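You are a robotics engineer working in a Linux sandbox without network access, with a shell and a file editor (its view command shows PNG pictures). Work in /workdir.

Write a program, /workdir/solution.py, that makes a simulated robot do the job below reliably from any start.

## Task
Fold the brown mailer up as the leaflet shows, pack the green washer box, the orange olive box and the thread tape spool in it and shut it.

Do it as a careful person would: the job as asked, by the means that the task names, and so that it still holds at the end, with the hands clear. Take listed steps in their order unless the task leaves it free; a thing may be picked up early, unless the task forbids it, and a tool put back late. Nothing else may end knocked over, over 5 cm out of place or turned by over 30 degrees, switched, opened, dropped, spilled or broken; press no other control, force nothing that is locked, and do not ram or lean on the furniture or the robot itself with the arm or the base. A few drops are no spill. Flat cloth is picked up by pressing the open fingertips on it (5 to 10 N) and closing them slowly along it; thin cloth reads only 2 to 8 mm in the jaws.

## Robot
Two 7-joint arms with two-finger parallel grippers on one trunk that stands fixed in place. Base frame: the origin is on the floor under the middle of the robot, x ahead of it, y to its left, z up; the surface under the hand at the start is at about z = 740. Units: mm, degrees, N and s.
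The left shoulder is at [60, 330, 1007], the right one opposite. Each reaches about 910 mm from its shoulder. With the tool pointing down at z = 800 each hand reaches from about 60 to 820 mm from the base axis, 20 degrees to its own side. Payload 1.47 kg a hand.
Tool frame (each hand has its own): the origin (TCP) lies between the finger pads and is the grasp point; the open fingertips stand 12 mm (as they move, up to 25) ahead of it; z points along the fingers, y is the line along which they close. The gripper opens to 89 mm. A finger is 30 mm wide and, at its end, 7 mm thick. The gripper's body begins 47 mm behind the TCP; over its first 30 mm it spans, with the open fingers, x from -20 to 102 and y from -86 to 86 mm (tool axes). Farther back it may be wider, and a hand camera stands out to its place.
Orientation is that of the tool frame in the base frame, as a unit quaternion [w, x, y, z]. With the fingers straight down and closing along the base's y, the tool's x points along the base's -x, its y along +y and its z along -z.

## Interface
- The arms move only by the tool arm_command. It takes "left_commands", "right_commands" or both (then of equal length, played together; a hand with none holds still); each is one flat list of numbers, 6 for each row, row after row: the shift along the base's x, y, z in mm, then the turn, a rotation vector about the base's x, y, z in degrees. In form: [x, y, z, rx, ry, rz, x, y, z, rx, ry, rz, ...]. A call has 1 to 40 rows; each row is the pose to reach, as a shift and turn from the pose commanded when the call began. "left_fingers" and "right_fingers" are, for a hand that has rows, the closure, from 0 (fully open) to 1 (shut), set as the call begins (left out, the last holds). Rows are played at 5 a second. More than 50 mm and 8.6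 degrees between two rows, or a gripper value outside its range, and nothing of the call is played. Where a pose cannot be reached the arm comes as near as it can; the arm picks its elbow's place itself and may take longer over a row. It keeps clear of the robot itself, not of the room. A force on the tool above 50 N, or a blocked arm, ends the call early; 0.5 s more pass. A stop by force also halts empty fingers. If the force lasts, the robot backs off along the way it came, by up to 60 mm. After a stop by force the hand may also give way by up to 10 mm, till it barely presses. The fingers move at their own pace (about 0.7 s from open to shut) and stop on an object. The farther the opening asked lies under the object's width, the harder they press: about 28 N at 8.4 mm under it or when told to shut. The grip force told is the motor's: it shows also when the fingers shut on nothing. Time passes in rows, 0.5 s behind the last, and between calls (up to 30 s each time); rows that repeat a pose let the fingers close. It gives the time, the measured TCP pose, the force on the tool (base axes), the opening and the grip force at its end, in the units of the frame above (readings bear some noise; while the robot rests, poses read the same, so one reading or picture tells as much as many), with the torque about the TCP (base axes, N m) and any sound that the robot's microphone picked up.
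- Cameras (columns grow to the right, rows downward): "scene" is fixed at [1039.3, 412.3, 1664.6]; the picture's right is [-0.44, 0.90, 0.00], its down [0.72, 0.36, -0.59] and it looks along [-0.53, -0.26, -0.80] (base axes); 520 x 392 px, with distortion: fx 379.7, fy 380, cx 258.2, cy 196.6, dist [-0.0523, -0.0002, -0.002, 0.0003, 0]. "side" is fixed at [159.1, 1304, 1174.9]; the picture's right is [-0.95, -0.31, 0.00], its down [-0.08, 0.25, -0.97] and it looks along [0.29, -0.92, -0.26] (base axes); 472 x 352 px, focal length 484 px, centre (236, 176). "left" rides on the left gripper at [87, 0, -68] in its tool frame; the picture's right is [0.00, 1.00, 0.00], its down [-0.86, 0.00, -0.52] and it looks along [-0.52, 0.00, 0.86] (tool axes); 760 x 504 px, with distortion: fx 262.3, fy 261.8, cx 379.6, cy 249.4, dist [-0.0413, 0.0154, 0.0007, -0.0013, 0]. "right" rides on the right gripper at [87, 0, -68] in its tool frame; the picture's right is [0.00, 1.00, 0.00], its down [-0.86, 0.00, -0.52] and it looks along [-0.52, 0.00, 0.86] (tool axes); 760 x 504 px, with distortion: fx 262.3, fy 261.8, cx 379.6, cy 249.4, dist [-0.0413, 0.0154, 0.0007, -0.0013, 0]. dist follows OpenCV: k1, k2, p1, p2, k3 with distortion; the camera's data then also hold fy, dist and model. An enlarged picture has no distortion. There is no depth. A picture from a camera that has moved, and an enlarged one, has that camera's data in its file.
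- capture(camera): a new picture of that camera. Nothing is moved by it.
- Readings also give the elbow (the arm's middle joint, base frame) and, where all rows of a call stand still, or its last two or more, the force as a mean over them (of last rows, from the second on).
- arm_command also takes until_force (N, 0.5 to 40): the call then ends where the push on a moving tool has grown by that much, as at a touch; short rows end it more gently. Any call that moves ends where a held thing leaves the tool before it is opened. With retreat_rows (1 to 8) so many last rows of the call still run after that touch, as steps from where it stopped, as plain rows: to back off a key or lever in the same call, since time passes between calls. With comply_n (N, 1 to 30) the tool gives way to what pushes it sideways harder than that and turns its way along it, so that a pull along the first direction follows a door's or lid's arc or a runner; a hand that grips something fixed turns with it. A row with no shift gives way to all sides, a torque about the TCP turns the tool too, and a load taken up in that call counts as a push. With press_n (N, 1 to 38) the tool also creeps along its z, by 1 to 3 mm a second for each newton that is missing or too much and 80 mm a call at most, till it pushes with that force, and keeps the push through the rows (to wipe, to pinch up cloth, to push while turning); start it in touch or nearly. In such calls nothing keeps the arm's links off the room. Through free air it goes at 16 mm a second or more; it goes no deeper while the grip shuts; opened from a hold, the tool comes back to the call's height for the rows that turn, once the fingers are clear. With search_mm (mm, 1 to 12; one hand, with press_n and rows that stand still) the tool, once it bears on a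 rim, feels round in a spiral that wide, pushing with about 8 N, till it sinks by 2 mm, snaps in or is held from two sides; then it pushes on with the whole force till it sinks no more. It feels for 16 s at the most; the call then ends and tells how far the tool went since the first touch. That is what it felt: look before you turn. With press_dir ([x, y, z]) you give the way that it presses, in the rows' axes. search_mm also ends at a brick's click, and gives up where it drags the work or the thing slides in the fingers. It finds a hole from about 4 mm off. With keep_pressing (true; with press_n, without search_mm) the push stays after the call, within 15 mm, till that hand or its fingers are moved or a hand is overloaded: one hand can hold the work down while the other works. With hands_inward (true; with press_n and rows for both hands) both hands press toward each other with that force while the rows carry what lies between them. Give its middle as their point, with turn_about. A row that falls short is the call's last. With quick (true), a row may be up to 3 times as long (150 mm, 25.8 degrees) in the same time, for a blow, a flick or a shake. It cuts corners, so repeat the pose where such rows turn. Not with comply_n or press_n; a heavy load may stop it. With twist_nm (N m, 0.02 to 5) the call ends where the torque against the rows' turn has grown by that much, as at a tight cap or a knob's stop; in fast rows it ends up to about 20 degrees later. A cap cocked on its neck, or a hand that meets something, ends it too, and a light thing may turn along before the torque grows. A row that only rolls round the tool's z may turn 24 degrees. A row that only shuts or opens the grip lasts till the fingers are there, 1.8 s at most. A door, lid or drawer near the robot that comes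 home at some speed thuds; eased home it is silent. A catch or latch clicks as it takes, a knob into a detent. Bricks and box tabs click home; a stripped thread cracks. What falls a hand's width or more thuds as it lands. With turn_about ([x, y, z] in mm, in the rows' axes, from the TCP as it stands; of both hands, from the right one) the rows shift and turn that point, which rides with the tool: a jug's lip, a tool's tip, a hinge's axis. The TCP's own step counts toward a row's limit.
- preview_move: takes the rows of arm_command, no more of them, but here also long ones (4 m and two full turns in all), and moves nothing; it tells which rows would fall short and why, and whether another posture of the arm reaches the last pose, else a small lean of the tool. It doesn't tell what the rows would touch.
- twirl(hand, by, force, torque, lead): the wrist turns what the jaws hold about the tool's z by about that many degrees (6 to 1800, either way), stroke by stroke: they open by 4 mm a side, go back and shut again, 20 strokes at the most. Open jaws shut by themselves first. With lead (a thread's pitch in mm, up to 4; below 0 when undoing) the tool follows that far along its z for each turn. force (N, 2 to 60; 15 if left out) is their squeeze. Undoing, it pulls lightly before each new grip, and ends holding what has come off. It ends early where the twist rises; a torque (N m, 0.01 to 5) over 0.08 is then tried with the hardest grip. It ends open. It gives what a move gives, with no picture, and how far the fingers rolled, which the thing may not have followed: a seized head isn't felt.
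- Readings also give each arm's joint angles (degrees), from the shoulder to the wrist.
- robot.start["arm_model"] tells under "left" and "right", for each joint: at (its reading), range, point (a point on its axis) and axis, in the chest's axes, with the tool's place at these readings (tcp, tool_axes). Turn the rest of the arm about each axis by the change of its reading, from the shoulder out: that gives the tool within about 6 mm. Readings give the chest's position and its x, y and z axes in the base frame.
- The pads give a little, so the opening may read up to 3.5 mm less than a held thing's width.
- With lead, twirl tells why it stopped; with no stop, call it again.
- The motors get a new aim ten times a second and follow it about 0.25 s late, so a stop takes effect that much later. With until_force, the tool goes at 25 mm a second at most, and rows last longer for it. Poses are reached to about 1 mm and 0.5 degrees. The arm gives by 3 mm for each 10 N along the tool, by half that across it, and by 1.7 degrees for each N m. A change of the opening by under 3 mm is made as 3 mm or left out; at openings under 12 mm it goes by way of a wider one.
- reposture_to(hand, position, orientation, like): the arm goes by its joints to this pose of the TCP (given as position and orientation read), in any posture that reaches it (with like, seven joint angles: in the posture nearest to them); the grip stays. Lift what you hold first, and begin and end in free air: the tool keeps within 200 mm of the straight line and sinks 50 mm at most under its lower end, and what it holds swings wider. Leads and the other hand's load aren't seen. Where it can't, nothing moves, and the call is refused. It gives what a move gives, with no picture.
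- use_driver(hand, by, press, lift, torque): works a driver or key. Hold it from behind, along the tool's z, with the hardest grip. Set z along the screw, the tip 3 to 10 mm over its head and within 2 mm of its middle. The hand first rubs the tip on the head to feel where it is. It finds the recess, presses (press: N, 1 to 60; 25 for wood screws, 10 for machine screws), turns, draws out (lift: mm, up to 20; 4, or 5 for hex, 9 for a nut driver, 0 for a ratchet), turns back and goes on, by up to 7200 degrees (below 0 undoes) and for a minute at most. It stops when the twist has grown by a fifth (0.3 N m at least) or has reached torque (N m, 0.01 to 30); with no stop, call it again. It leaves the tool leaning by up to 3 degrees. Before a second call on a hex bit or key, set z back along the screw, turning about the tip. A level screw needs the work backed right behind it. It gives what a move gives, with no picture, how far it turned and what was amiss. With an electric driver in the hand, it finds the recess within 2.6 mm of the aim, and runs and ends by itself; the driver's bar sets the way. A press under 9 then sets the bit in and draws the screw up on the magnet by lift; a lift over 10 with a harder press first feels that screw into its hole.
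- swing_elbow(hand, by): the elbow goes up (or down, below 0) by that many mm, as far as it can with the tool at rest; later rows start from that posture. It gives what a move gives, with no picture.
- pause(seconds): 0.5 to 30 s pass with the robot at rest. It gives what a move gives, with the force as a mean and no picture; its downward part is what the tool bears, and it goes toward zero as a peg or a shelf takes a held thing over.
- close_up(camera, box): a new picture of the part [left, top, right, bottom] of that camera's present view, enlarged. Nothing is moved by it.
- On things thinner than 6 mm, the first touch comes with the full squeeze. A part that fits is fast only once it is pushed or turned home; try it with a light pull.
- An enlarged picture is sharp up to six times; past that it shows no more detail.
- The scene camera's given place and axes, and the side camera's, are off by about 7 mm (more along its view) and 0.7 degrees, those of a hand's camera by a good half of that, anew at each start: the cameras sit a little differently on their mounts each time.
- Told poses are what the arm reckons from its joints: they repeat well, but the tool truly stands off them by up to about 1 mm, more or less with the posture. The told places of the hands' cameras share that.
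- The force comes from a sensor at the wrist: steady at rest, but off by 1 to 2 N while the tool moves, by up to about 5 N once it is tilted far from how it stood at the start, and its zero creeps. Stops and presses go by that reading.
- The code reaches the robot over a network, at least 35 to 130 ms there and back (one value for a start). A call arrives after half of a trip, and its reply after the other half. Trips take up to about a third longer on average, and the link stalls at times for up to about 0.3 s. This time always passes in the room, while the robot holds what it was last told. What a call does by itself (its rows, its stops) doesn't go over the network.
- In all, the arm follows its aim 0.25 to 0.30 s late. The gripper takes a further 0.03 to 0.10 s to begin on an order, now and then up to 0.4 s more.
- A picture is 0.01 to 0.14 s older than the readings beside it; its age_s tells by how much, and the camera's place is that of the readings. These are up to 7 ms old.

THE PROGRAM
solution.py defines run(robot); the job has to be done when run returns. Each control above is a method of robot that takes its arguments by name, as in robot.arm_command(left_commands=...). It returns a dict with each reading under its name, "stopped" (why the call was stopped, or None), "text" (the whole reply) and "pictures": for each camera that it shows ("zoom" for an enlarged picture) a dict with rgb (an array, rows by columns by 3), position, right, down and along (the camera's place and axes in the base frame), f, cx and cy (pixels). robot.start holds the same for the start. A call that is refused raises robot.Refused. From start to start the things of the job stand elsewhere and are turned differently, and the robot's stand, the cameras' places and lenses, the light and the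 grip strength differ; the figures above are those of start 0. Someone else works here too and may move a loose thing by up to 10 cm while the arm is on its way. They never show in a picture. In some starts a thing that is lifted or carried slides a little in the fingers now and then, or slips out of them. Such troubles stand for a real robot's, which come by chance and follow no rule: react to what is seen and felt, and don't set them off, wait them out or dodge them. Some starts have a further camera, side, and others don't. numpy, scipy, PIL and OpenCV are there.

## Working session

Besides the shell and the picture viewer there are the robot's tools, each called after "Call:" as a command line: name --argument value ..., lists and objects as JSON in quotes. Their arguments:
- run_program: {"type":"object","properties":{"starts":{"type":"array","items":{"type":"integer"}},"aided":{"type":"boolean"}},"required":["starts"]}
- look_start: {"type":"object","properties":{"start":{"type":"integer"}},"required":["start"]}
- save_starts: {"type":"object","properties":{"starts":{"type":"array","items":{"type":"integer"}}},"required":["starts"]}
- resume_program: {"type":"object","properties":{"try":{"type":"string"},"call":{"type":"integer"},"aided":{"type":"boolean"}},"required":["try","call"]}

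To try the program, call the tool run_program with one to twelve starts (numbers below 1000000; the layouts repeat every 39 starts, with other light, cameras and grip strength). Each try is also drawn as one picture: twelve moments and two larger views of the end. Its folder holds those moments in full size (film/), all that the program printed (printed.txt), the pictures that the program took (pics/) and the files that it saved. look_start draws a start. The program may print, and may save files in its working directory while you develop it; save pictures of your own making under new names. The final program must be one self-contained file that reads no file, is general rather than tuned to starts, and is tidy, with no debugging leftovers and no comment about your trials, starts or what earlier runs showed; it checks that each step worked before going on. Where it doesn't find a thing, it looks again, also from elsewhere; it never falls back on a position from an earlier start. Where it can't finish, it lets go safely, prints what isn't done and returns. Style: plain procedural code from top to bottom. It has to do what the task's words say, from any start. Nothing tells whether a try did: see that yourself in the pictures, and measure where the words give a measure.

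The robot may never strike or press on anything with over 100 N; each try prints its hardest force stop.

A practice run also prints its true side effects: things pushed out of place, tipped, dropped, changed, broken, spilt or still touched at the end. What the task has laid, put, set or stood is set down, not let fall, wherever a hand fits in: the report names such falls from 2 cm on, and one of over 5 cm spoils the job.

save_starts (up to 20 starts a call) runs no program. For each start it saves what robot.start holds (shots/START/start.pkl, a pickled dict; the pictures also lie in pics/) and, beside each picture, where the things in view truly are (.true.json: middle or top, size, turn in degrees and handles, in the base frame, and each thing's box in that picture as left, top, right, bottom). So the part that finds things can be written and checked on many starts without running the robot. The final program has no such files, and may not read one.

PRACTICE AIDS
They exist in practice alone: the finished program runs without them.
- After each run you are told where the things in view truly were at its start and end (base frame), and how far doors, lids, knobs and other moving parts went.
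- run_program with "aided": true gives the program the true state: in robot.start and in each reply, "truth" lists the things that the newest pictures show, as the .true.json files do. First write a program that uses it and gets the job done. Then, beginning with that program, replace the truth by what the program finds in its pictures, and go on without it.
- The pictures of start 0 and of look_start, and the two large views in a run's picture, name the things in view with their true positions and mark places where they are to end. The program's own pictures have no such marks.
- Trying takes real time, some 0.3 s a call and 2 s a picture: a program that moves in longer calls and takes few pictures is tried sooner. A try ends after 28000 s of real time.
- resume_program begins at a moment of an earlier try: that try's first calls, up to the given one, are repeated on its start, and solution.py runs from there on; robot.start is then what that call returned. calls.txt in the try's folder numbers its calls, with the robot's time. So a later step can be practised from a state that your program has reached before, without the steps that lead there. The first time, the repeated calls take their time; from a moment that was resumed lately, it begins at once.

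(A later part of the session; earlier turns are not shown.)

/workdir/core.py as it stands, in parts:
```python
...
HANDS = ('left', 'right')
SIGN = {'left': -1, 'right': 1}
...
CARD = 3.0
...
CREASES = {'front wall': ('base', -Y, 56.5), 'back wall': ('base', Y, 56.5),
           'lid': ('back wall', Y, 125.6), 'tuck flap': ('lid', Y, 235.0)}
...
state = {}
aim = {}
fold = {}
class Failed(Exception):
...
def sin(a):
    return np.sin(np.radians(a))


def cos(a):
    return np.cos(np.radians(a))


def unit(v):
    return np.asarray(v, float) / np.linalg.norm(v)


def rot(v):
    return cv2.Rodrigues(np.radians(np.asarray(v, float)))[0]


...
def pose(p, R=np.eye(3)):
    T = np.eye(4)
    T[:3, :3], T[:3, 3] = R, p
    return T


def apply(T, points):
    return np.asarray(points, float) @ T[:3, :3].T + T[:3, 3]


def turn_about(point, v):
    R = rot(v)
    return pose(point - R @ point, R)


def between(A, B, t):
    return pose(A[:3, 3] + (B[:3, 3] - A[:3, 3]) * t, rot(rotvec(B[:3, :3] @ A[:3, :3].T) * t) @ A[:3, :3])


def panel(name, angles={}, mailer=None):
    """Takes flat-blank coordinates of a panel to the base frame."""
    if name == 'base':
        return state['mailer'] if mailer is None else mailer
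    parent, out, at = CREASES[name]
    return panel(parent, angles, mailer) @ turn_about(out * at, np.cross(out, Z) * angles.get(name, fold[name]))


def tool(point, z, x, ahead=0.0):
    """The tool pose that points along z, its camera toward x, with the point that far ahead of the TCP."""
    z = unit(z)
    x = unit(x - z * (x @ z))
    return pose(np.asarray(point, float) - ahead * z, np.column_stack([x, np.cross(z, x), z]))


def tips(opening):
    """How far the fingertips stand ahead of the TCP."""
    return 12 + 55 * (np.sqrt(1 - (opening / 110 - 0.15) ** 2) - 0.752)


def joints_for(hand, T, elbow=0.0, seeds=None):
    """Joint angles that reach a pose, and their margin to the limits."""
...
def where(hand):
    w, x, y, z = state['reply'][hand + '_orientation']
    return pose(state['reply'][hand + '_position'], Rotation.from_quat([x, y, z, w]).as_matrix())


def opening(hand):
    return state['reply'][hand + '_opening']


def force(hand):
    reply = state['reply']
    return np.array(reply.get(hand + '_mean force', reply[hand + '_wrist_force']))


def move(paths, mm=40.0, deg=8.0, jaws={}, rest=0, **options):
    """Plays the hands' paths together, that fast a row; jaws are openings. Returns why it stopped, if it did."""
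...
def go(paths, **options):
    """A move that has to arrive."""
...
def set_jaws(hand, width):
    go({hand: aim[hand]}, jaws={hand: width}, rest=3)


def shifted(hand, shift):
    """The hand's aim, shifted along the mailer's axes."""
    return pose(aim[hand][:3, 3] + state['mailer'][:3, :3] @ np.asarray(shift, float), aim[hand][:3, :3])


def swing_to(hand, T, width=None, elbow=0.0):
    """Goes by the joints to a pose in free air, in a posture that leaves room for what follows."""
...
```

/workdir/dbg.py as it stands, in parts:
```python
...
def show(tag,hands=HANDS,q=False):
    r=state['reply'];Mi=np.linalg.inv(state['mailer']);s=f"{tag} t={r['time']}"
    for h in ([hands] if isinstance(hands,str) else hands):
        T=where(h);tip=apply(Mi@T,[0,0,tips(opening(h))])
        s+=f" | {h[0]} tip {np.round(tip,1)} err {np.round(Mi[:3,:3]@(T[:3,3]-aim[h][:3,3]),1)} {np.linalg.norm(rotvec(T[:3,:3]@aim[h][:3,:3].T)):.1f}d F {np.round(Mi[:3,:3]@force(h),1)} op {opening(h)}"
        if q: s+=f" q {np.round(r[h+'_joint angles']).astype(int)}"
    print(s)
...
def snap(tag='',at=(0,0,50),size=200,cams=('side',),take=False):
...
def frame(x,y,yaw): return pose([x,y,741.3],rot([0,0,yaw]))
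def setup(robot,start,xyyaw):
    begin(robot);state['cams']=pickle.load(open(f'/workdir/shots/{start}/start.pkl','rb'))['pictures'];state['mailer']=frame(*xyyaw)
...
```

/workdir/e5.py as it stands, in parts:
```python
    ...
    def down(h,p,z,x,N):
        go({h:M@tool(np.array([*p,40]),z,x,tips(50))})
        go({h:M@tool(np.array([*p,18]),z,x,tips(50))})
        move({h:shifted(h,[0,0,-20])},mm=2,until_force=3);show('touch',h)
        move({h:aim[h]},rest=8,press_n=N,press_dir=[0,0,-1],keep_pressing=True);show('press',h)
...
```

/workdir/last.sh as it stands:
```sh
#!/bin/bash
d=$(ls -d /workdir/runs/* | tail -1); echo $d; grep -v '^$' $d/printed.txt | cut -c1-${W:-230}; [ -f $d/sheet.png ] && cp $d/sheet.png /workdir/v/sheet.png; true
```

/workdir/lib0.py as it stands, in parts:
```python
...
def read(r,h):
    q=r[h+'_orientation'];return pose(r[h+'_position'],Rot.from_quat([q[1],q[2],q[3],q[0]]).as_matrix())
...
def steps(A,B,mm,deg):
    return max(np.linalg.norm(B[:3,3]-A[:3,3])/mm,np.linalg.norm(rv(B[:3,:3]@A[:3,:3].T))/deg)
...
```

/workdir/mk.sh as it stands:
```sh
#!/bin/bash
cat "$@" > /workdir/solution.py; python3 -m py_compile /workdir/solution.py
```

Call:
run_program --starts '[16]' --aided true

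```text
start 16: the program ran to its end; ended at 67 s after 36 calls; force stops 0; side effects: spares mailer is still touched; picture: runs/017_start16/film.png
truly, at the start (base frame, mm): brown mailer middle [484.0, 11.0, 741.0], turned -81.0 degrees; green washer box middle [501.0, 378.0, 748.0], turned 117.0 degrees; brown mailer inside top [488.0, 11.0, 743.0], turned -81.0 degrees; orange olive box middle [654.0, 259.0, 748.0], turned 175.0 degrees; thread tape spool middle [534.0, -312.0, 748.0], turned 70.0 degrees; brown mailer right front ear middle [414.0, -118.0, 741.0], turned to -0.0 degrees (shut 90.0, open 0.0); brown mailer front wall middle [394.0, -4.0, 741.0], turned to 0.0 degrees (shut 90.0, open 0.0); brown mailer right outer wall middle [505.0, -116.0, 741.0], turned to -0.0 degrees (shut 90.0, open 0.0); brown mailer left inner wall middle [451.0, 211.0, 741.0], turned to 0.0 degrees (shut 90.0, open 0.0); brown mailer left wall top middle [457.0, 174.0, 741.0], turned to 0.0 degrees (shut 90.0, open 0.0); brown mailer right wall top middle [511.0, -153.0, 741.0], turned to 0.0 degrees (shut 90.0, open 0.0); brown mailer left outer wall middle [463.0, 137.0, 741.0], turned to -0.0 degrees (shut 90.0, open 0.0); brown mailer left front ear middle [376.0, 109.0, 741.0], turned to -0.0 degrees (shut 90.0, open 0.0); brown mailer right inner wall middle [517.0, -190.0, 741.0], turned to 0.0 degrees (shut 90.0, open 0.0); brown mailer left back ear middle [553.0, 139.0, 741.0], turned to 0.0 degrees (shut 90.0, open 0.0); brown mailer right back ear middle [591.0, -88.0, 741.0], turned to 0.0 degrees (shut 90.0, open 0.0)
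truly, at the end (base frame, mm): brown mailer middle [485.0, 9.0, 741.0], turned -81.0 degrees; green washer box middle [501.0, 378.0, 748.0], turned 117.0 degrees; brown mailer inside top [489.0, 10.0, 743.0], turned -81.0 degrees; orange olive box middle [654.0, 259.0, 748.0], turned 175.0 degrees; thread tape spool middle [534.0, -312.0, 748.0], turned 70.0 degrees; brown mailer left outer wall middle [464.0, 136.0, 742.0], turned to 0.0 degrees (shut 90.0, open 0.0); brown mailer back wall middle [575.0, 24.0, 741.0], turned to 0.0 degrees (shut 90.0, open 0.0); brown mailer front wall middle [396.0, -5.0, 742.0], turned to 0.1 degrees (shut 90.0, open 0.0); brown mailer right inner wall middle [518.0, -191.0, 742.0], turned to 0.1 degrees (shut 90.0, open 0.0); brown mailer left back ear middle [555.0, 138.0, 742.0], turned to 0.0 degrees (shut 90.0, open 0.0); brown mailer right wall top middle [512.0, -154.0, 742.0], turned to -0.2 degrees (shut 90.0, open 0.0); brown mailer left front ear middle [378.0, 109.0, 742.0], turned to 0.0 degrees (shut 90.0, open 0.0); brown mailer left wall top middle [458.0, 173.0, 742.0], turned to -0.0 degrees (shut 90.0, open 0.0); brown mailer right outer wall middle [506.0, -117.0, 742.0], turned to 0.0 degrees (shut 90.0, open 0.0); brown mailer left inner wall middle [452.0, 210.0, 742.0], turned to -0.0 degrees (shut 90.0, open 0.0); brown mailer right front ear middle [415.0, -119.0, 742.0], turned to 0.0 degrees (shut 90.0, open 0.0)
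truly, parts that move: brown mailer right front ear turns from 90 (shut) to 0 (open) degrees: -0 at the start, -0 to -0 on the way, 0 at the end; brown mailer front wall turns from 90 (shut) to 0 (open) degrees: 0 at the start, 0 to 0.1 on the way, 0.1 at the end; brown mailer right outer wall turns from 90 (shut) to 0 (open) degrees: -0 at the start, -0 to -0 on the way, 0 at the end; brown mailer left inner wall turns from 90 (shut) to 0 (open) degrees: 0 at the start, 0 to 0 on the way, -0 at the end; brown mailer left wall top turns from 90 (shut) to 0 (open) degrees: 0 at the start, 0 to 0 on the way, -0 at the end; brown mailer right wall top turns from 90 (shut) to 0 (open) degrees: 0 at the start, -0.2 to 0 on the way, -0.2 at the end; brown mailer left outer wall turns from 90 (shut) to 0 (open) degrees: -0 at the start, -0 to -0 on the way, 0 at the end; brown mailer left front ear turns from 90 (shut) to 0 (open) degrees: -0 at the start, -0 to -0 on the way, 0 at the end
```

```bash
cd /workdir; ./last.sh
```

```text
/workdir/runs/017_start16
touch t=20.2 | l tip [-40.2   0.4   1.7] err [0. 0. 0.] 0.0d F [ 0.1 -0.   0.4] op 49.9
press t=22.6 | l tip [-39.6   2.    1.2] err [0. 0. 0.] 0.0d F [-7.5 -5.9 25.7] op 53.2
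touch t=27.1 | r tip [200.1  -0.7   1.5] err [0. 0. 0.] 0.0d F [-0.  -0.3  0.4] op 49.9
press t=29.6 | r tip [200.5  -0.2   1. ] err [0. 0. 0.] 0.0d F [ 0.7 -3.2  7.8] op 50.9
slide0 t=31.0 | l tip [-39.3   2.2   1.2] err [0.2 0.2 0.1] 0.1d F [-7.8 -6.3 29.2] op 52.8 | r tip [194.6   1.7   1.2] err [0. 0. 0.] 0.0d F [ 4.1 -1.   6.7] op 50.4
slide0 t=32.5 | l tip [-39.2   2.2   1.2] err [0.3 0.2 0.1] 0.1d F [-7.8 -6.2 29.2] op 52.8 | r tip [186.2   1.4   1.3] err [0. 0. 0.] 0.0d F [ 3.4 -0.1  6.7] op 50.4
slide0 t=34.7 | l tip [-39.1   2.3   1.2] err [0.4 0.2 0.1] 0.1d F [-7.4 -5.9 29. ] op 52.8 | r tip [195.4   1.6   1.4] err [0. 0. 0.] 0.0d F [-4.3  0.1  7.5] op 50.4
slid   ANG  ([484.0, 10.0, 741.0], -81.0, 0)
touch t=45.8 | r tip [200.2  -0.4   8.9] err [0. 0. 0.] 0.0d F [0.2 0.5 0.3] op 49.9
press t=48.2 | r tip [200.2   0.6   8.4] err [0. 0. 0.] 0.0d F [ 0.4 -2.4  7.7] op 50.9
slide30 t=49.6 | l tip [-38.9   2.7   1.3] err [0.7 0.6 0.2] 0.1d F [-6.8 -5.4 28.7] op 52.4 | r tip [195.9   2.3   8.3] err [0. 0. 0.] 0.0d F [ 4.1 -0.9  6.7] op 50.4
slide30 t=51.1 | l tip [-38.8   2.8   1.2] err [0.7 0.7 0.1] 0.1d F [-6.7 -5.3 28.5] op 52.4 | r tip [188.3   2.7   8.5] err [0. 0. 0.] 0.0d F [3.6 0.4 6. ] op 50.4
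slide30 t=53.6 | l tip [-38.7   2.8   1.3] err [0.8 0.7 0.2] 0.2d F [-6.3 -5.1 28.3] op 52.4 | r tip [196.    2.2   8.7] err [0. 0. 0.] 0.0d F [-4.8  0.3  8.5] op 49.9
slid   ANG  ([485.0, 10.0, 741.0], -81.0, 0)
touch t=58.2 | r tip [203.7  -2.5  11.2] err [0. 0. 0.] 0.0d F [0.2 0.3 0.5] op 49.9
press t=60.7 | r tip [203.7  -1.4  11. ] err [0. 0. 0.] 0.0d F [ 0.3 -2.   7.5] op 50.4
slide42 t=62.1 | l tip [-38.5   2.9   1.3] err [1.  0.8 0.2] 0.2d F [-6.7 -4.6 29.6] op 52.4 | r tip [200.    0.3  11.1] err [0. 0. 0.] 0.0d F [ 4.5 -0.6  7.5] op 50.4
slide42 t=63.7 | l tip [-38.5   2.9   1.2] err [1.  0.8 0.1] 0.2d F [-6.9 -4.7 29.6] op 52.4 | r tip [191.7   0.1  11. ] err [0. 0. 0.] 0.0d F [4.4 0.8 6.8] op 50.4
slide42 t=66.0 | l tip [-38.4   2.9   1.3] err [1.1 0.8 0.2] 0.2d F [-6.5 -4.7 29.5] op 52.4 | r tip [199.   -0.5  11.2] err [0. 0. 0.] 0.0d F [-5.1  0.1  8.6] op 49.9
slid   ANG  ([485.0, 10.0, 741.0], -81.0, 0)
```

```bash
cd /workdir
cat > steps.py <<'E'


# ---------------------------------------------------------------- the steps

def on(name, point, z, x, angles={}, ahead=0.0):
    """A tool pose given in a panel's flat coordinates."""
    return panel(name, angles) @ tool(point, z, x, ahead)


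def finger_at(point, normal, z, x, width, finger):
    """The tool pose in which one fingertip (+1 or -1 along the tool's y) touches a card's face."""
    T = tool(np.zeros(3), z, x)
    centre = point + normal * (3.5 + CARD / 2)
    T[:3, 3] = centre - T[:3, 2] * (tips(width) - 3.5) - T[:3, 1] * finger * (width / 2 + 3.5)
    return T


def bear_down(hand, newtons=22.0):
    """Lowers the fingertips onto the card and leaves them pressing straight down."""
    go({hand: aim[hand]}, rest=2)
    idle = force(hand)
    if not move({hand: shifted(hand, -20 * Z)}, mm=2, until_force=3):
        raise Failed('the hand found nothing to press on')
    outward = unit((aim[hand][:3, 3] - [60, -330 * SIGN[hand], 0]) * [1, 1, 0])
    error = -newtons * Z
    for _ in range(4):
        step = error * [0.25, 0.25, 0.42] + 0.12 * error[2] * outward
        go({hand: pose(aim[hand][:3, 3] + step, aim[hand][:3, :3])}, mm=4, rest=2)
        error = force(hand) - idle - newtons * Z
        if np.linalg.norm(error[:2]) < 2 and abs(error[2]) < 0.2 * newtons:
            break


def lift(hand, height):
    go({hand: shifted(hand, height * Z)})
    aim[hand] = where(hand)


def slide_blank(target):
    M = state['mailer']
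    for h in HANDS:
        swing_to(h, on('base', [SIGN[h] * 200, 0, 90], -Z, SIGN[h] * X), 40)
    go({h: on('base', [SIGN[h] * 200, 0, 8], -Z, SIGN[h] * X, ahead=tips(40)) for h in HANDS})
    move({h: aim[h] for h in HANDS}, rest=10, press_n=10)
    show('pressed')
    move({h: [between(M, target, t) @ np.linalg.inv(M) @ aim[h] for t in np.linspace(0.2, 1, 5)] for h in HANDS}, mm=6, deg=2, press_n=10)
    show('slid')
    go({h: shifted(h, 60 * Z) for h in HANDS})
    aim.update({h: where(h) for h in HANDS})
    state['mailer'] = target


def raise_front():
    M = state['mailer']
    back = [0, 56.5, 0]
    lean = np.array([0, -sin(20), -cos(20)])
    swing_to('left', on('base', [-20, 95, 70], lean, Y, ahead=tips(60)), 60)
    go({'left': on('base', [-20, 95, 12], lean, Y, ahead=tips(60))})
    bear_down('left')
    show('held', 'left')

    def ramp(book, depth, width=60):
        edge = apply(turn_about(back, -X * book), [35, -125.3, -CARD / 2])
        rise = max(60, book)
        z = np.array([0, cos(rise), -sin(rise)])
        return M @ tool(edge + np.cross(X, z) * width / 2, z, -X, tips(width) - depth)

    def gripped(book, front):
        return M @ turn_about(back, -X * book) @ np.linalg.inv(M) @ on('front wall', [35, -116.5, 0], Y, -X, {'front wall': front})

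    swing_to('right', M @ pose([0, -15, 80]) @ np.linalg.inv(M) @ ramp(0, 15), 60)
    go({'right': [M @ pose([0, -12, 0]) @ np.linalg.inv(M) @ ramp(0, 15), ramp(0, 15)]}, mm=15)
    show('edge', 'right', True)
    for a, b in ((0, 10), (10, 30), (30, 60)):
        go({'right': [ramp(t, 15 + t / 5) for t in np.linspace(a, b, 6)]}, mm=12, rest=1)
        show(f'ramp{b}', 'right')
        snap(f'ramp{b}', size=260)
    go({'right': gripped(66, 0)}, jaws={'right': 0}, mm=4, rest=3)
    show('gripped', 'right')
    go({'right': [gripped(b, 0) for b in np.linspace(66, 90, 5)]}, mm=15)
    show('book', q=True)
    snap('book', size=260)
    go({'right': [gripped(b, 90 - b) for b in np.linspace(90, 50, 6)]}, mm=15)
    show('back')
    lift('left', 15)
    go({'left': [shifted('left', [0, 0, 40]), shifted('left', [-230, 0, 120])]})
    go({'right': [gripped(b, 90 - b) for b in np.linspace(50, 0, 8)]}, mm=12)
    show('down', 'right')
    fold.update({'front wall': 90, 'back wall': 48})
    snap('down', size=260)


def hold_side(hand):
    s = SIGN[hand]
    swing_to(hand, on('base', [s * 205, 0, 80], -Z, s * X, ahead=tips(60)), 60)
    go({hand: on('base', [s * 205, 0, 10], -Z, s * X, ahead=tips(60))})
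    bear_down(hand)


def crease_front(top=163):
    M = state['mailer']
    hold_side('left')
    show('held', 'left')

    def push(angle, rise=60):
        P = np.linalg.inv(M) @ panel('front wall', {'front wall': angle})
        return M @ finger_at(apply(P, [35, -112, 0]), -P[:3, 2], [0, cos(rise), -sin(rise)], -X, 45, -1)

    set_jaws('right', 45)
    go({'right': [push(75, 80), push(95)]}, mm=10)
    for a, b in ((95, 130), (130, 150), (150, top)):
        go({'right': [push(t) for t in np.linspace(a, b, 5)]}, mm=8, rest=2)
        show(f'push{b}')
        snap(f'push{b}', at=(30, -20, 30), size=150)
    go({'right': [push(t) for t in np.linspace(top, 78, 8)]}, mm=12)
    lift('right', 100)
    fold['front wall'] = 90


def crease_back(top=163):
    def wing(wall, lid, out=0):
        return on('lid', [128 + out, 190, 0], -X, Y, {'back wall': wall, 'lid': lid})

    now = fold['back wall']
    swing_to('right', wing(now, 0, 70), 45)
    show('prewing', 'right', True)
    go({'right': wing(now, 0)}, mm=15)
    set_jaws('right', 0)
    show('wing', 'right')
    snap('wing', size=260)
    lift('left', 15)
    lift('left', 100)
    for a, b in ((now, 90), (90, 118), (118, 145), (145, top)):
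        go({'right': [wing(t, min(0, 118 - t)) for t in np.linspace(a, b, 6)]}, mm=12, rest=2)
        show(f'page{b}', 'right', True)
        snap(f'page{b}', size=200)
    go({'right': [wing(t, l) for t, l in zip(np.linspace(top, 90, 10), np.linspace(118 - top, -24, 10))]}, mm=12)
    show('returned', 'right')
    set_jaws('right', 45)
    go({'right': wing(90, -24, 80)})
E
cat > e6.py <<'E'
def exp(robot):
    setup(robot,16,(484,11,-81))
    slide_blank(frame(410,0,-90))
    snap('slid',size=260,take=True)
    raise_front()
    crease_front()
    snap('front',size=200,take=True)
    crease_back()
    snap('back',size=200,take=True,cams=('side','scene'))
E
./mk.sh core.py steps.py dbg.py e6.py
```

```text
(no output)
```

Call:
run_program --starts '[16]' --aided true

```text
start 16: the program ran to its end; ended at 108 s after 59 calls; force stops 1, the hardest at 58 N; side effects: spares mailer left inner is still touched; spares mailer right dust is still touched; picture: runs/018_start16/film.png
truly, at the start (base frame, mm): brown mailer middle [484.0, 11.0, 741.0], turned -81.0 degrees; green washer box middle [501.0, 378.0, 748.0], turned 117.0 degrees; brown mailer inside top [488.0, 11.0, 743.0], turned -81.0 degrees; orange olive box middle [654.0, 259.0, 748.0], turned 175.0 degrees; thread tape spool middle [534.0, -312.0, 748.0], turned 70.0 degrees; brown mailer right front ear middle [414.0, -118.0, 741.0], turned to -0.0 degrees (shut 90.0, open 0.0); brown mailer front wall middle [394.0, -4.0, 741.0], turned to 0.0 degrees (shut 90.0, open 0.0); brown mailer right outer wall middle [505.0, -116.0, 741.0], turned to -0.0 degrees (shut 90.0, open 0.0); brown mailer left inner wall middle [451.0, 211.0, 741.0], turned to 0.0 degrees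 (shut 90.0, open 0.0); brown mailer left wall top middle [457.0, 174.0, 741.0], turned to 0.0 degrees (shut 90.0, open 0.0); brown mailer right wall top middle [511.0, -153.0, 741.0], turned to 0.0 degrees (shut 90.0, open 0.0); brown mailer left outer wall middle [463.0, 137.0, 741.0], turned to -0.0 degrees (shut 90.0, open 0.0); brown mailer left front ear middle [376.0, 109.0, 741.0], turned to -0.0 degrees (shut 90.0, open 0.0); brown mailer right inner wall middle [517.0, -190.0, 741.0], turned to 0.0 degrees (shut 90.0, open 0.0); brown mailer left back ear middle [553.0, 139.0, 741.0], turned to 0.0 degrees (shut 90.0, open 0.0); brown mailer right back ear middle [591.0, -88.0, 741.0], turned to 0.0 degrees (shut 90.0, open 0.0)
truly, at the end (base frame, mm): brown mailer middle [477.0, 9.0, 742.0], turned -82.0 degrees; green washer box middle [501.0, 378.0, 748.0], turned 117.0 degrees; brown mailer inside top [481.0, 9.0, 743.0], turned -82.0 degrees; orange olive box middle [654.0, 259.0, 748.0], turned 175.0 degrees; thread tape spool middle [534.0, -312.0, 748.0], turned 70.0 degrees; brown mailer left inner wall middle [447.0, 210.0, 741.0], turned to 0.1 degrees (shut 90.0, open 0.0); brown mailer left wall top middle [453.0, 173.0, 741.0], turned to -0.1 degrees (shut 90.0, open 0.0); brown mailer right lid wing middle [671.0, -71.0, 742.0], turned to -0.1 degrees (shut 90.0, open 0.0); brown mailer left outer wall middle [458.0, 135.0, 742.0], turned to -0.0 degrees (shut 90.0, open 0.0); brown mailer lid middle [656.0, 35.0, 742.0], turned to -0.2 degrees (shut 90.0, open 0.0); brown mailer tuck flap middle [741.0, 48.0, 742.0], turned to 0.5 degrees (shut 90.0, open 0.0); brown mailer right back ear middle [583.0, -92.0, 742.0], turned to 0.1 degrees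 (shut 90.0, open 0.0); brown mailer left back ear middle [549.0, 136.0, 742.0], turned to 0.1 degrees (shut 90.0, open 0.0); brown mailer left front ear middle [372.0, 109.0, 742.0], turned to 0.0 degrees (shut 90.0, open 0.0); brown mailer back wall middle [567.0, 22.0, 742.0], turned to 0.1 degrees (shut 90.0, open 0.0); brown mailer left lid wing middle [640.0, 142.0, 742.0], turned to 0.2 degrees (shut 90.0, open 0.0)
truly, parts that move: brown mailer right front ear turns from 90 (shut) to 0 (open) degrees: -0 at the start, -0 to -0 on the way, 0 at the end; brown mailer front wall turns from 90 (shut) to 0 (open) degrees: 0 at the start, -0.1 to 0 on the way, 0 at the end; brown mailer right outer wall turns from 90 (shut) to 0 (open) degrees: -0 at the start, -0 to -0 on the way, 0 at the end; brown mailer left inner wall turns from 90 (shut) to 0 (open) degrees: 0 at the start, 0 to 0.2 on the way, 0.1 at the end; brown mailer left wall top turns from 90 (shut) to 0 (open) degrees: 0 at the start, -0.1 to 0 on the way, -0.1 at the end; brown mailer right wall top turns from 90 (shut) to 0 (open) degrees: 0 at the start, -0.2 to 0 on the way, -0.1 at the end; brown mailer left outer wall turns from 90 (shut) to 0 (open) degrees: -0 at the start, -0 to -0 on the way, -0 at the end; brown mailer left front ear turns from 90 (shut) to 0 (open) degrees: -0 at the start, -0 to -0 on the way, 0 at the end
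```

```bash
cd /workdir; ./last.sh
```

```text
/workdir/runs/018_start16
pressed t=18.9 | l tip [-200.1    0.6    1.3] err [0. 0. 0.] 0.0d F [-2.2 -2.4  8.6] op 40.4 | r tip [200.2   0.9   1. ] err [0. 0. 0.] 0.0d F [ 0.5 -2.2  8.3] op 40.4
   !! ['stopped in row 6 (right hand): the held thing left the tool; the commanded pose is now the measured one']
slid t=20.6 | l tip [-199.8   -3.1    1.9] err [0. 0. 0.] 0.0d F [0.5 0.  1. ] op 39.6 | r tip [199.7 -14.7   2. ] err [0. 0. 0.] 0.0d F [-0.1  0.3  1.9] op 38.9
slid   ANG  ([479.0, 10.0, 742.0], -81.0, 0)
held t=36.5 | l tip [-19.9  95.6   5.3] err [ 2.7  4.8 14.1] 1.3d F [-0.8 -0.9 20. ] op 62.4
edge t=43.2 | r tip [ 34.7 -95.9   1. ] err [-0.2 -3.7  0.1] 0.6d F [ 0.1 -5.7  4.7] op 62.8 q [ 41  14   0 143 -97  15  36]
ramp10 t=45.3 | r tip [ 35.3 -88.5  30.4] err [ 0.3 -0.1 -0.1] 0.2d F [-0.1 -0.2  0.3] op 60.4
ramp10   ANG  ([479.0, 9.0, 742.0], -81.0, 0)
ramp30 t=48.6 | r tip [ 34.9 -65.5  86.8] err [-0.1 -0.2  0.3] 0.2d F [0.  0.1 0.4] op 60.4
ramp30   ANG  ([479.0, 9.0, 742.0], -81.0, 0)
ramp60 t=52.1 | r tip [ 35.3   3.7 148.7] err [ 0.2 -0.1  0.3] 0.2d F [-0.  -0.3  0.6] op 60.4
ramp60   ANG  ([479.0, 9.0, 742.0], -81.0, 0)
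gripped t=54.5 | r tip [ 34.3  -4.3 135.5] err [-0.6 -0.5  0.4] 0.2d F [-0.1 -0.4  0.6] op 0.0
book t=57.0 | l tip [-19.9  95.7   5.2] err [ 2.8  4.9 14. ] 1.3d F [-0.8 -0.8 19.7] op 62.4 q [24 50  1 76 11 70 29] | r tip [ 34.5  56.6 148.7] err [-0.5  0.1  0.7] 0.2d F [-0.1 -0.2  0.5] op 0.0 q [ 31  22   3  96  -1  61 -65]
book   ANG  ([479.0, 9.0, 742.0], -81.0, 0)
back t=60.4 | l tip [-19.9  95.7   5.2] err [ 2.8  4.9 14. ] 1.3d F [-0.8 -0.8 19.9] op 62.4 | r tip [ 34.7 -16.9 122. ] err [-0.4 -0.8  0.4] 0.3d F [-0.2 -0.2  0.5] op 0.0
   !! ['stopped in row 1 (left hand): the held thing left the tool; the commanded pose is now the measured one']
down t=68.3 | r tip [ 34.9 -56.7  34.6] err [-0.2 -0.2 -0.4] 0.2d F [ 0.2 -0.1  0.3] op 0.0
down   ANG  ([476.0, 10.0, 742.0], -81.0, 0)
held t=83.0 | l tip [-205.    -0.3    1.1] err [ 2.9  4.6 11. ] 0.7d F [ 0.7 -2.2 21.3] op 62.4
push130 t=89.7 | l tip [-205.    -0.3    1.1] err [ 2.9  4.6 11. ] 0.8d F [ 1.  -2.1 21.2] op 62.4 | r tip [35.2 -0.7 55.7] err [ 0.1 -0.3  0. ] 0.3d F [-0.1 -0.3  0.4] op 44.9
push130   ANG  ([476.0, 10.0, 742.0], -81.0, 0)
push150 t=92.4 | l tip [-205.    -0.3    1.1] err [ 2.9  4.6 11. ] 0.8d F [ 1.1 -2.1 21.2] op 62.4 | r tip [35.  12.8 42. ] err [-0.1 -0.6 -0. ] 0.3d F [-0.1 -0.2  0.6] op 44.9
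push150   ANG  ([476.0, 10.0, 742.0], -81.0, 0)
push163 t=95.3 | l tip [-205.    -0.3    1.1] err [ 2.9  4.6 11. ] 0.8d F [ 1.  -2.1 21.2] op 62.4 | r tip [35.  19.1 31.3] err [-0.1 -0.3  0.3] 0.3d F [-0.2 -0.2  0.5] op 44.9
push163   ANG  ([476.0, 10.0, 742.0], -81.0, 0)
front   ANG  ([476.0, 10.0, 742.0], -81.0, 0)
   !! ['stops so far: 1, the hardest at 58 N', 'stopped (right hand): the force on the tool passed its limit at 58 N (the readings are from after the stop); the commanded pose is now the measured on']
FAILED a swing was cut short: stopped (right hand): the force on the tool passed its limit at 58 N (the readings are from after the stop); the commanded pose is now the measured one
end t=106.5 | l tip [-204.     3.4    1.4] err [ 3.3  5.3 12. ] 1.0d F [ 0.2 -0.4  3.4] op 59.5 q [ 19  11  -2 143   1  25 115] | r tip [ 51.5 190.3  29.4] err [0. 0. 0.] 0.0d F [ 1.2 -1.8  6. ] op 36.4 q [-154  -99   88   39  152
failed   ANG  ([477.0, 9.0, 742.0], -82.0, 0)
```

```bash
cd /workdir
python3 - <<'E'
s=open('steps.py').read()
a=s.index('def slide_blank');b=s.index('def raise_front')
s=s[:a]+'''def slide_blank(target):
    M = state['mailer']

    def spot(h, height):
        z = np.array([0, sin(10), -cos(10)])
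        return M @ finger_at(np.array([SIGN[h] * 200, 0, height]), Z, z, SIGN[h] * X, 30, SIGN[h])

    for h in HANDS:
        swing_to(h, spot(h, 80), 30)
    go({h: spot(h, 5) for h in HANDS})
    move({h: aim[h] for h in HANDS}, rest=10, press_n=8)
    show('pressed')
    go({h: [between(M, target, t) @ np.linalg.inv(M) @ aim[h] for t in np.linspace(0.2, 1, 5)] for h in HANDS}, mm=6, deg=2, press_n=8, rest=2)
    show('slid')
    go({h: shifted(h, 60 * Z) for h in HANDS})
    aim.update({h: where(h) for h in HANDS})
    state['mailer'] = target


'''+s[b:]
s=s.replace("        snap(f'ramp{b}', size=260)\n","        snap(f'ramp{b}', size=260)\n").replace("    show('gripped', 'right')\n","    show('gripped', 'right')\n    if opening('right') < 1.5:\n        raise Failed('the front wall is not in the jaws')\n")
open('steps.py','w').write(s)
s=open('e6.py').read()
s=s.replace("    raise_front()","    if state['mailer'][0,3]>430: raise Failed('drag')\n    raise_front()").replace("    crease_back()","    if fold['back wall']<35: raise Failed('back')\n    crease_back()")
open('e6.py','w').write(s)
E
python3 - <<'E'
exec(open('/workdir/core.py').read());exec(open('/workdir/steps.py').read())
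np.set_printoptions(suppress=True,linewidth=200)
fold.update({n:0. for n in CREASES})
for s in (-1,1):
    T=finger_at(np.array([s*200,0,0]),Z,np.array([0,sin(10),-cos(10)]),s*X,30,s);print([np.round(apply(T,[0,f*18.5,tips(30)]),1) for f in(s,-s)])
for cx in (380,410,480,530):
    state['mailer']=pose([cx,0,741.3],rot([0,0,-90]))
    for el in (0,-30,30):
        q=None;out=[]
        for w,l,o in((48,0,70),(48,0,0),(90,0,0),(118,0,0),(163,-45,0),(90,-24,80)):
            T=on('lid',[128+o,190,0],-X,Y,{'back wall':w,'lid':l})
            q,m=joints_for('right',T,el,None if q is None else [q]);out.append(f'{np.round(q).astype(int)} {m:.0f}')
        print(cx,el,out[0],out[2],out[4])
E
./mk.sh core.py steps.py dbg.py e6.py
```

```text
[array([-200. ,    0.6,    1.6]), array([-200.,   37.,    8.])]
[array([200. ,   0.6,   1.6]), array([200.,  37.,   8.])]
380 0 [ -15   42    0  113   76   96 -114] 61 [  -7   26    0  136   83   92 -162] 13 [ -9  30   0 148  81  90 154] 21
380 -30 [  11   47  -30  112   89  114 -116] 59 [  22   30  -30  136   90  105 -163] 12 [ 23  35 -30 148  88 107 152] 23
380 30 [ -42   47   30  114   63   79 -109] 66 [ -37   29   30  136   76   80 -160] 15 [-42  35  30 149  73  74 157] 18
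410 0 [ -14   46    0  106   78   97 -111] 64 [  -7   29    0  130   84   92 -159] 16 [ -8  32   0 143  82  91 157] 18
410 -30 [  11   51  -30  106   92  114 -112] 63 [  22   33  -30  130   92  106 -160] 15 [ 23  37 -30 143  89 107 156] 19
410 30 [ -40   51   30  108   62   79 -106] 67 [ -35   33   30  131   75   79 -157] 18 [-40  37  30 144  73  74 160] 15
480 0 [ -12   55    0   89   80   97 -102] 63 [  -6   37    0  116   85   93 -153] 22 [ -7  37   0 131  83  92 164] 11
480 -30 [   9   60  -30   89   99  115 -103] 58 [  21   41  -30  116   96  108 -153] 22 [ 23  42 -30 131  93 109 164] 11
480 30 [-35  60  30  90  60  80 -98] 58 [ -32   41   30  116   73   77 -150] 25 [-37  42  30 132  72  74 168] 7
530 0 [-12  63   0  74  82  98 -95] 55 [  -5   43    0  104   86   93 -148] 27 [ -6  41   0 121  84  92 170] 5
530 -30 [  7  67 -30  74 105 114 -95] 51 [  19   48  -30  105  100  109 -147] 28 [ 22  46 -30 121  96 110 170] 5
530 30 [-30  67  30  75  59  82 -91] 51 [ -30   48   30  105   71   76 -145] 30 [-35  46  30 122  71  74 173] 2
```

```bash
cd /workdir; cat > k2.py <<'E'
exec(open('/workdir/core.py').read());exec(open('/workdir/steps.py').read())
np.set_printoptions(suppress=True,linewidth=200)
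fold.update({n:0. for n in CREASES})
def families(h,path,els=(0,)):
    for el in els:
        seen=[]
        for j5,j6 in((0,65),(90,80),(-90,80),(90,-60),(-90,-60),(170,20)):
            for j7 in(-90,90):
                q,m=joints_for(h,path[0],el,[[10,25,el,110,j5,j6,j7]])
                if m<0 or any(np.abs(q-s).max()<3 for s in seen): continue
                seen.append(q);qs=[q];ms=[m]
                for T in path[1:]:
                    q2,m=joints_for(h,T,el,[qs[-1]])
                    if np.abs(q2-qs[-1]).max()>150: m=-1
                    qs.append(q2);ms.append(m)
                print('  el',el,np.round(qs[0]).astype(int),np.round(qs[-1]).astype(int),round(min(ms)))
if __name__=='__main__':
  for cx in (400,500):
    state['mailer']=pose([cx,0,741.3],rot([0,0,-90]))
    for tilt in(0,30):
        print(cx,tilt)
        families('right',[on('lid',[128+o,190,0],[-cos(tilt),-sin(tilt),0],Y,{'back wall':w,'lid':l}) for w,l,o in((48,0,70),(48,0,0),(70,0,0),(90,0,0),(118,0,0),(140,-22,0),(163,-45,0))])
E
python3 k2.py
```

```text
400 0
  el 0 [ -14   44    0  109   77   96 -112] [ -9  31   0 145  81  91 156] -1
400 30
  el 0 [ -8  42   0  95  54  92 -98] [  6   1   0 162 103  59 166] -1
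500 0
  el 0 [ -12   58    0   83   81   98 -100] [ -7  38   0 127  83  92 166] -1
500 30
  el 0 [ -8  62   0  60  56 100 -85] [  5  14   0 144  98  58 173] -3
```

```bash
cd /workdir; cat > k3.py <<'E'
from k2 import *
for cx in (410,500):
    M=state['mailer']=pose([cx,0,741.3],rot([0,0,-90]))
    for e in(10,25,40,55,70):
        s=''
        for az in(-45,-20,0,20,45):
            z=-np.array([cos(e)*cos(az),cos(e)*sin(az),sin(e)])
            q,m=joints_for('right',M@tool([110,56,50],z,Z),0,[[0,30,0,120,60,80,j] for j in(-90,90)])
            s+=f' az{az}: {np.round(q[[3,4,5,6]]).astype(int)}{"!" if m<0 else ""}'
        print(cx,e,s)
    for tilt in(45,60,75):
        print(cx,tilt)
        families('right',[on('lid',[115,200,0],[-cos(tilt),-sin(tilt),0],X,{'back wall':w,'lid':l}) for w,l,o in((50,0,0),(70,0,0),(90,0,0),(118,0,0),(140,-22,0),(163,-45,0))])
E
python3 k3.py
```

```text
410 10  az-45: [ 155  148   80 -180]! az-20: [ 142  110   77 -172] az0: [ 128   86   81 -164] az20: [ 111   67   90 -157] az45: [  85   50  105 -152]
410 25  az-45: [ 152  150   53 -173] az-20: [ 144  110   58 -162] az0: [ 132   84   65 -156] az20: [ 117   63   76 -152] az45: [  96   45   92 -151]
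410 40  az-45: [ 145  146   28 -162] az-20: [ 142  104   39 -148] az0: [ 134   78   50 -145] az20: [ 123   58   62 -144] az45: [ 105   40   77 -148]
410 55  az-45: [ 138  122    8 -133] az-20: [ 140   85   24 -125] az0: [ 135   65   37 -127] az20: [ 127   49   49 -133] az45: [ 114   34   63 -142]
410 70  az-45: [144  39   7 -51] az-20: [140  45  19 -84] az0: [ 135   40   29 -101] az20: [ 130   33   38 -115] az45: [ 122   25   49 -132]
410 45
  el 0 [ 4 43  0 86 47 89 93] [ 24  -9   0 163 117  35  -6] 18
410 60
  el 0 [  8  46   0  75  35  94 100] [ 38  -9   0 157 132  11  -9] 24
410 75
  el 0 [ 13  52   0  62  23 101 105] [  25   -5    0  151 -131   -4 -117] -4
500 10  az-45: [ 139  144   71 -174] az-20: [ 125  108   74 -163] az0: [ 109   84   82 -154] az20: [  88   67   94 -147] az45: [  46   54  118 -137]
500 25  az-45: [ 135  143   47 -166] az-20: [ 126  104   56 -154] az0: [ 113   79   67 -147] az20: [  95   61   81 -143] az45: [  64   45  103 -142]
500 40  az-45: [ 129  133   25 -152] az-20: [ 125   94   40 -139] az0: [ 116   71   53 -137] az20: [ 101   54   68 -137] az45: [  78   38   87 -142]
500 55  az-45: [ 125   98   10 -113] az-20: [ 124   72   28 -115] az0: [ 117   56   42 -121] az20: [ 106   43   56 -128] az45: [  90   31   72 -138]
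500 70  az-45: [128  30  14 -48] az-20: [122  36  26 -80] az0: [117  33  36 -98] az20: [ 110   28   46 -113] az45: [ 101   21   57 -131]
500 45
  el 0 [  2  66   0  45  48 101 105] [ 18   4   0 147 107  37  -2] 34
500 60
500 75
```

```bash
cd /workdir
python3 - <<'E'
s=open('steps.py').read()
s=s.replace("on('lid', [128 + out, 190, 0], -X, Y, {'back wall': wall, 'lid': lid})","on('lid', [124, 192, 0], -X - Y, X, {'back wall': wall, 'lid': lid}, out)")
s=s.replace("    show('wing', 'right')\n","    show('wing', 'right')\n    if opening('right') < 1.5:\n        raise Failed('the wing is not in the jaws')\n")
open('steps.py','w').write(s)
E
./mk.sh core.py steps.py dbg.py e6.py
```

```text
(no output)
```

Call:
run_program --starts '[16]' --aided true

```text
start 16: the program ran to its end; ended at 26 s after 11 calls; force stops 0; side effects: none; picture: runs/019_start16/film.png
truly, at the start (base frame, mm): brown mailer middle [484.0, 11.0, 741.0], turned -81.0 degrees; green washer box middle [501.0, 378.0, 748.0], turned 117.0 degrees; brown mailer inside top [488.0, 11.0, 743.0], turned -81.0 degrees; orange olive box middle [654.0, 259.0, 748.0], turned 175.0 degrees; thread tape spool middle [534.0, -312.0, 748.0], turned 70.0 degrees; brown mailer right front ear middle [414.0, -118.0, 741.0], turned to -0.0 degrees (shut 90.0, open 0.0); brown mailer front wall middle [394.0, -4.0, 741.0], turned to 0.0 degrees (shut 90.0, open 0.0); brown mailer right outer wall middle [505.0, -116.0, 741.0], turned to -0.0 degrees (shut 90.0, open 0.0); brown mailer left inner wall middle [451.0, 211.0, 741.0], turned to 0.0 degrees (shut 90.0, open 0.0); brown mailer left wall top middle [457.0, 174.0, 741.0], turned to 0.0 degrees (shut 90.0, open 0.0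); brown mailer right wall top middle [511.0, -153.0, 741.0], turned to 0.0 degrees (shut 90.0, open 0.0); brown mailer left outer wall middle [463.0, 137.0, 741.0], turned to -0.0 degrees (shut 90.0, open 0.0); brown mailer left front ear middle [376.0, 109.0, 741.0], turned to -0.0 degrees (shut 90.0, open 0.0); brown mailer right inner wall middle [517.0, -190.0, 741.0], turned to 0.0 degrees (shut 90.0, open 0.0); brown mailer left back ear middle [553.0, 139.0, 741.0], turned to 0.0 degrees (shut 90.0, open 0.0); brown mailer right back ear middle [591.0, -88.0, 741.0], turned to 0.0 degrees (shut 90.0, open 0.0)
truly, at the end (base frame, mm): brown mailer middle [452.0, 3.0, 742.0], turned -85.0 degrees; green washer box middle [501.0, 378.0, 748.0], turned 117.0 degrees; brown mailer inside top [456.0, 3.0, 743.0], turned -85.0 degrees; orange olive box middle [654.0, 259.0, 748.0], turned 175.0 degrees; thread tape spool middle [534.0, -312.0, 748.0], turned 70.0 degrees; brown mailer left inner wall middle [434.0, 205.0, 742.0], turned to 0.1 degrees (shut 90.0, open 0.0); brown mailer left wall top middle [437.0, 168.0, 742.0], turned to -0.1 degrees (shut 90.0, open 0.0); brown mailer right inner wall middle [470.0, -200.0, 742.0], turned to 0.2 degrees (shut 90.0, open 0.0); brown mailer right wall top middle [466.0, -163.0, 742.0], turned to -0.2 degrees (shut 90.0, open 0.0); brown mailer left outer wall middle [440.0, 130.0, 742.0], turned to 0.0 degrees (shut 90.0, open 0.0); brown mailer right outer wall middle [463.0, -125.0, 742.0], turned to 0.0 degrees (shut 90.0, open 0.0); brown mailer right front ear middle [373.0, -120.0, 742.0], turned to 0.0 degrees (shut 90.0, open 0.0); brown mailer left front ear middle [352.0, 109.0, 742.0], turned to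 0.0 degrees (shut 90.0, open 0.0); brown mailer left back ear middle [531.0, 125.0, 742.0], turned to 0.0 degrees (shut 90.0, open 0.0); brown mailer right back ear middle [551.0, -104.0, 742.0], turned to 0.0 degrees (shut 90.0, open 0.0); brown mailer front wall middle [361.0, -6.0, 742.0], turned to 0.1 degrees (shut 90.0, open 0.0)
truly, parts that move: brown mailer right front ear turns from 90 (shut) to 0 (open) degrees: -0 at the start, -0 to -0 on the way, 0 at the end; brown mailer front wall turns from 90 (shut) to 0 (open) degrees: 0 at the start, 0 to 0.1 on the way, 0.1 at the end; brown mailer right outer wall turns from 90 (shut) to 0 (open) degrees: -0 at the start, -0 to -0 on the way, 0 at the end; brown mailer left inner wall turns from 90 (shut) to 0 (open) degrees: 0 at the start, 0 to 0.2 on the way, 0.1 at the end; brown mailer left wall top turns from 90 (shut) to 0 (open) degrees: 0 at the start, -0.2 to 0 on the way, -0.1 at the end; brown mailer right wall top turns from 90 (shut) to 0 (open) degrees: 0 at the start, -0.2 to 0 on the way, -0.2 at the end; brown mailer left outer wall turns from 90 (shut) to 0 (open) degrees: -0 at the start, -0 to -0 on the way, 0 at the end; brown mailer left front ear turns from 90 (shut) to 0 (open) degrees: -0 at the start, -0 to -0 on the way, 0 at the end
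```

```bash
cd /workdir; ./last.sh
```

```text
/workdir/runs/019_start16
pressed t=19.4 | l tip [-200.3   19.9    4.4] err [0. 0. 0.] 0.0d F [-1.4 -2.1  6.5] op 30.0 | r tip [199.9  19.9   4.1] err [0. 0. 0.] 0.0d F [ 0.6 -2.8  6.2] op 30.0
slid t=24.5 | l tip [-194.4  -17.8   -1.7] err [0. 0. 0.] 0.0d F [-1.8  3.   9.1] op 31.6 | r tip [199.3 -78.8  -1.6] err [0. 0. 0.] 0.0d F [0.2 4.2 9.9] op 31.2
slid   ANG  ([452.0, 3.0, 742.0], -85.0, 0)
FAILED drag
end t=25.5 | l tip [-198.7   -1.8   53.5] err [0. 0. 0.] 0.0d F [ 0.2 -0.  -0.2] op 29.5 q [ 28  -4  -8 153 -11  22 120] | r tip [200.2 -38.7  51.8] err [0. 0. 0.] 0.0d F [ 0.2 -0.1  0.3] op 29.2 q [ 30  -4 -10 153 -11  22 119]
failed   ANG  ([452.0, 3.0, 742.0], -85.0, 0)
```

```bash
cd /workdir
python3 - <<'E'
s=open('steps.py').read()
s=s.replace("""        z = np.array([0, sin(10), -cos(10)])
        return M @ finger_at(np.array([SIGN[h] * 200, 0, height]), Z, z, SIGN[h] * X, 30, SIGN[h])
""","""        return M @ tool([SIGN[h] * 200, 0, height], -Z, SIGN[h] * X, tips(0))
""").replace("swing_to(h, spot(h, 80), 30)","swing_to(h, spot(h, 80), 0)")
open('steps.py','w').write(s)
s=open('e6.py').read()
s=s.replace("    if state['mailer'][0,3]>430: raise","    if state['mailer'][0,3]>425: slide_blank(frame(408,0,-90));snap('slid',size=260,take=True)\n    if state['mailer'][0,3]>430: raise")
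open('e6.py','w').write(s)
E
./mk.sh core.py steps.py dbg.py e6.py
```

```text
(no output)
```

Call:
run_program --starts '[16]' --aided true

```text
start 16: the program ran to its end; ended at 123 s after 68 calls; force stops 0; side effects: spares mailer left inner is still touched; picture: runs/020_start16/film.png
truly, at the start (base frame, mm): brown mailer middle [484.0, 11.0, 741.0], turned -81.0 degrees; green washer box middle [501.0, 378.0, 748.0], turned 117.0 degrees; brown mailer inside top [488.0, 11.0, 743.0], turned -81.0 degrees; orange olive box middle [654.0, 259.0, 748.0], turned 175.0 degrees; thread tape spool middle [534.0, -312.0, 748.0], turned 70.0 degrees; brown mailer right front ear middle [414.0, -118.0, 741.0], turned to -0.0 degrees (shut 90.0, open 0.0); brown mailer front wall middle [394.0, -4.0, 741.0], turned to 0.0 degrees (shut 90.0, open 0.0); brown mailer right outer wall middle [505.0, -116.0, 741.0], turned to -0.0 degrees (shut 90.0, open 0.0); brown mailer left inner wall middle [451.0, 211.0, 741.0], turned to 0.0 degrees (shut 90.0, open 0.0); brown mailer left wall top middle [457.0, 174.0, 741.0], turned to 0.0 degrees (shut 90.0, open 0.0); brown mailer right wall top middle [511.0, -153.0, 741.0], turned to 0.0 degrees (shut 90.0, open 0.0); brown mailer left outer wall middle [463.0, 137.0, 741.0], turned to -0.0 degrees (shut 90.0, open 0.0); brown mailer left front ear middle [376.0, 109.0, 741.0], turned to -0.0 degrees (shut 90.0, open 0.0); brown mailer right inner wall middle [517.0, -190.0, 741.0], turned to 0.0 degrees (shut 90.0, open 0.0); brown mailer left back ear middle [553.0, 139.0, 741.0], turned to 0.0 degrees (shut 90.0, open 0.0); brown mailer right back ear middle [591.0, -88.0, 741.0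], turned to 0.0 degrees (shut 90.0, open 0.0)
truly, at the end (base frame, mm): brown mailer middle [442.0, 0.0, 742.0], turned -83.0 degrees; green washer box middle [501.0, 378.0, 748.0], turned 117.0 degrees; brown mailer inside top [446.0, 1.0, 743.0], turned -83.0 degrees; orange olive box middle [654.0, 259.0, 748.0], turned 175.0 degrees; thread tape spool middle [534.0, -312.0, 748.0], turned 70.0 degrees; brown mailer left inner wall middle [417.0, 202.0, 741.0], turned to 0.4 degrees (shut 90.0, open 0.0); brown mailer left wall top middle [422.0, 165.0, 741.0], turned to -0.4 degrees (shut 90.0, open 0.0); brown mailer left outer wall middle [426.0, 127.0, 742.0], turned to -0.0 degrees (shut 90.0, open 0.0); brown mailer left front ear middle [365.0, 107.0, 774.0], turned to -1.0 degrees (shut 90.0, open 0.0); brown mailer left back ear middle [511.0, 125.0, 761.0], turned to 0.1 degrees (shut 90.0, open 0.0); brown mailer front wall middle [379.0, -7.0, 775.0], turned to 79.5 degrees (shut 90.0, open 0.0); brown mailer right front ear middle [393.0, -121.0, 774.0], turned to -1.0 degrees (shut 90.0, open 0.0); brown mailer left lid wing middle [584.0, 126.0, 814.0], turned to 0.3 degrees (shut 90.0, open 0.0); brown mailer back wall middle [526.0, 11.0, 762.0], turned to 35.7 degrees (shut 90.0, open 0.0); brown mailer right outer wall middle [457.0, -127.0, 742.0], turned to 0.0 degrees (shut 90.0, open 0.0); brown mailer right wall top middle [462.0, -164.0, 742.0], turned to -0.1 degrees (shut 90.0, open 0.0)
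truly, parts that move: brown mailer right front ear turns from 90 (shut) to 0 (open) degrees: -0 at the start, -5.3 to -0 on the way, -1 at the end; brown mailer front wall turns from 90 (shut) to 0 (open) degrees: 0 at the start, 0 to 138.6 on the way, 79.5 at the end; brown mailer right outer wall turns from 90 (shut) to 0 (open) degrees: -0 at the start, -0 to 0.1 on the way, 0 at the end; brown mailer left inner wall turns from 90 (shut) to 0 (open) degrees: 0 at the start, 0 to 1.5 on the way, 0.4 at the end; brown mailer left wall top turns from 90 (shut) to 0 (open) degrees: 0 at the start, -0.4 to 1.2 on the way, -0.4 at the end; brown mailer right wall top turns from 90 (shut) to 0 (open) degrees: 0 at the start, -0.1 to 0 on the way, -0.1 at the end; brown mailer left outer wall turns from 90 (shut) to 0 (open) degrees: -0 at the start, -0.2 to 0.5 on the way, -0 at the end; brown mailer left front ear turns from 90 (shut) to 0 (open) degrees: -0 at the start, -5.3 to -0 on the way, -1 at the end
```

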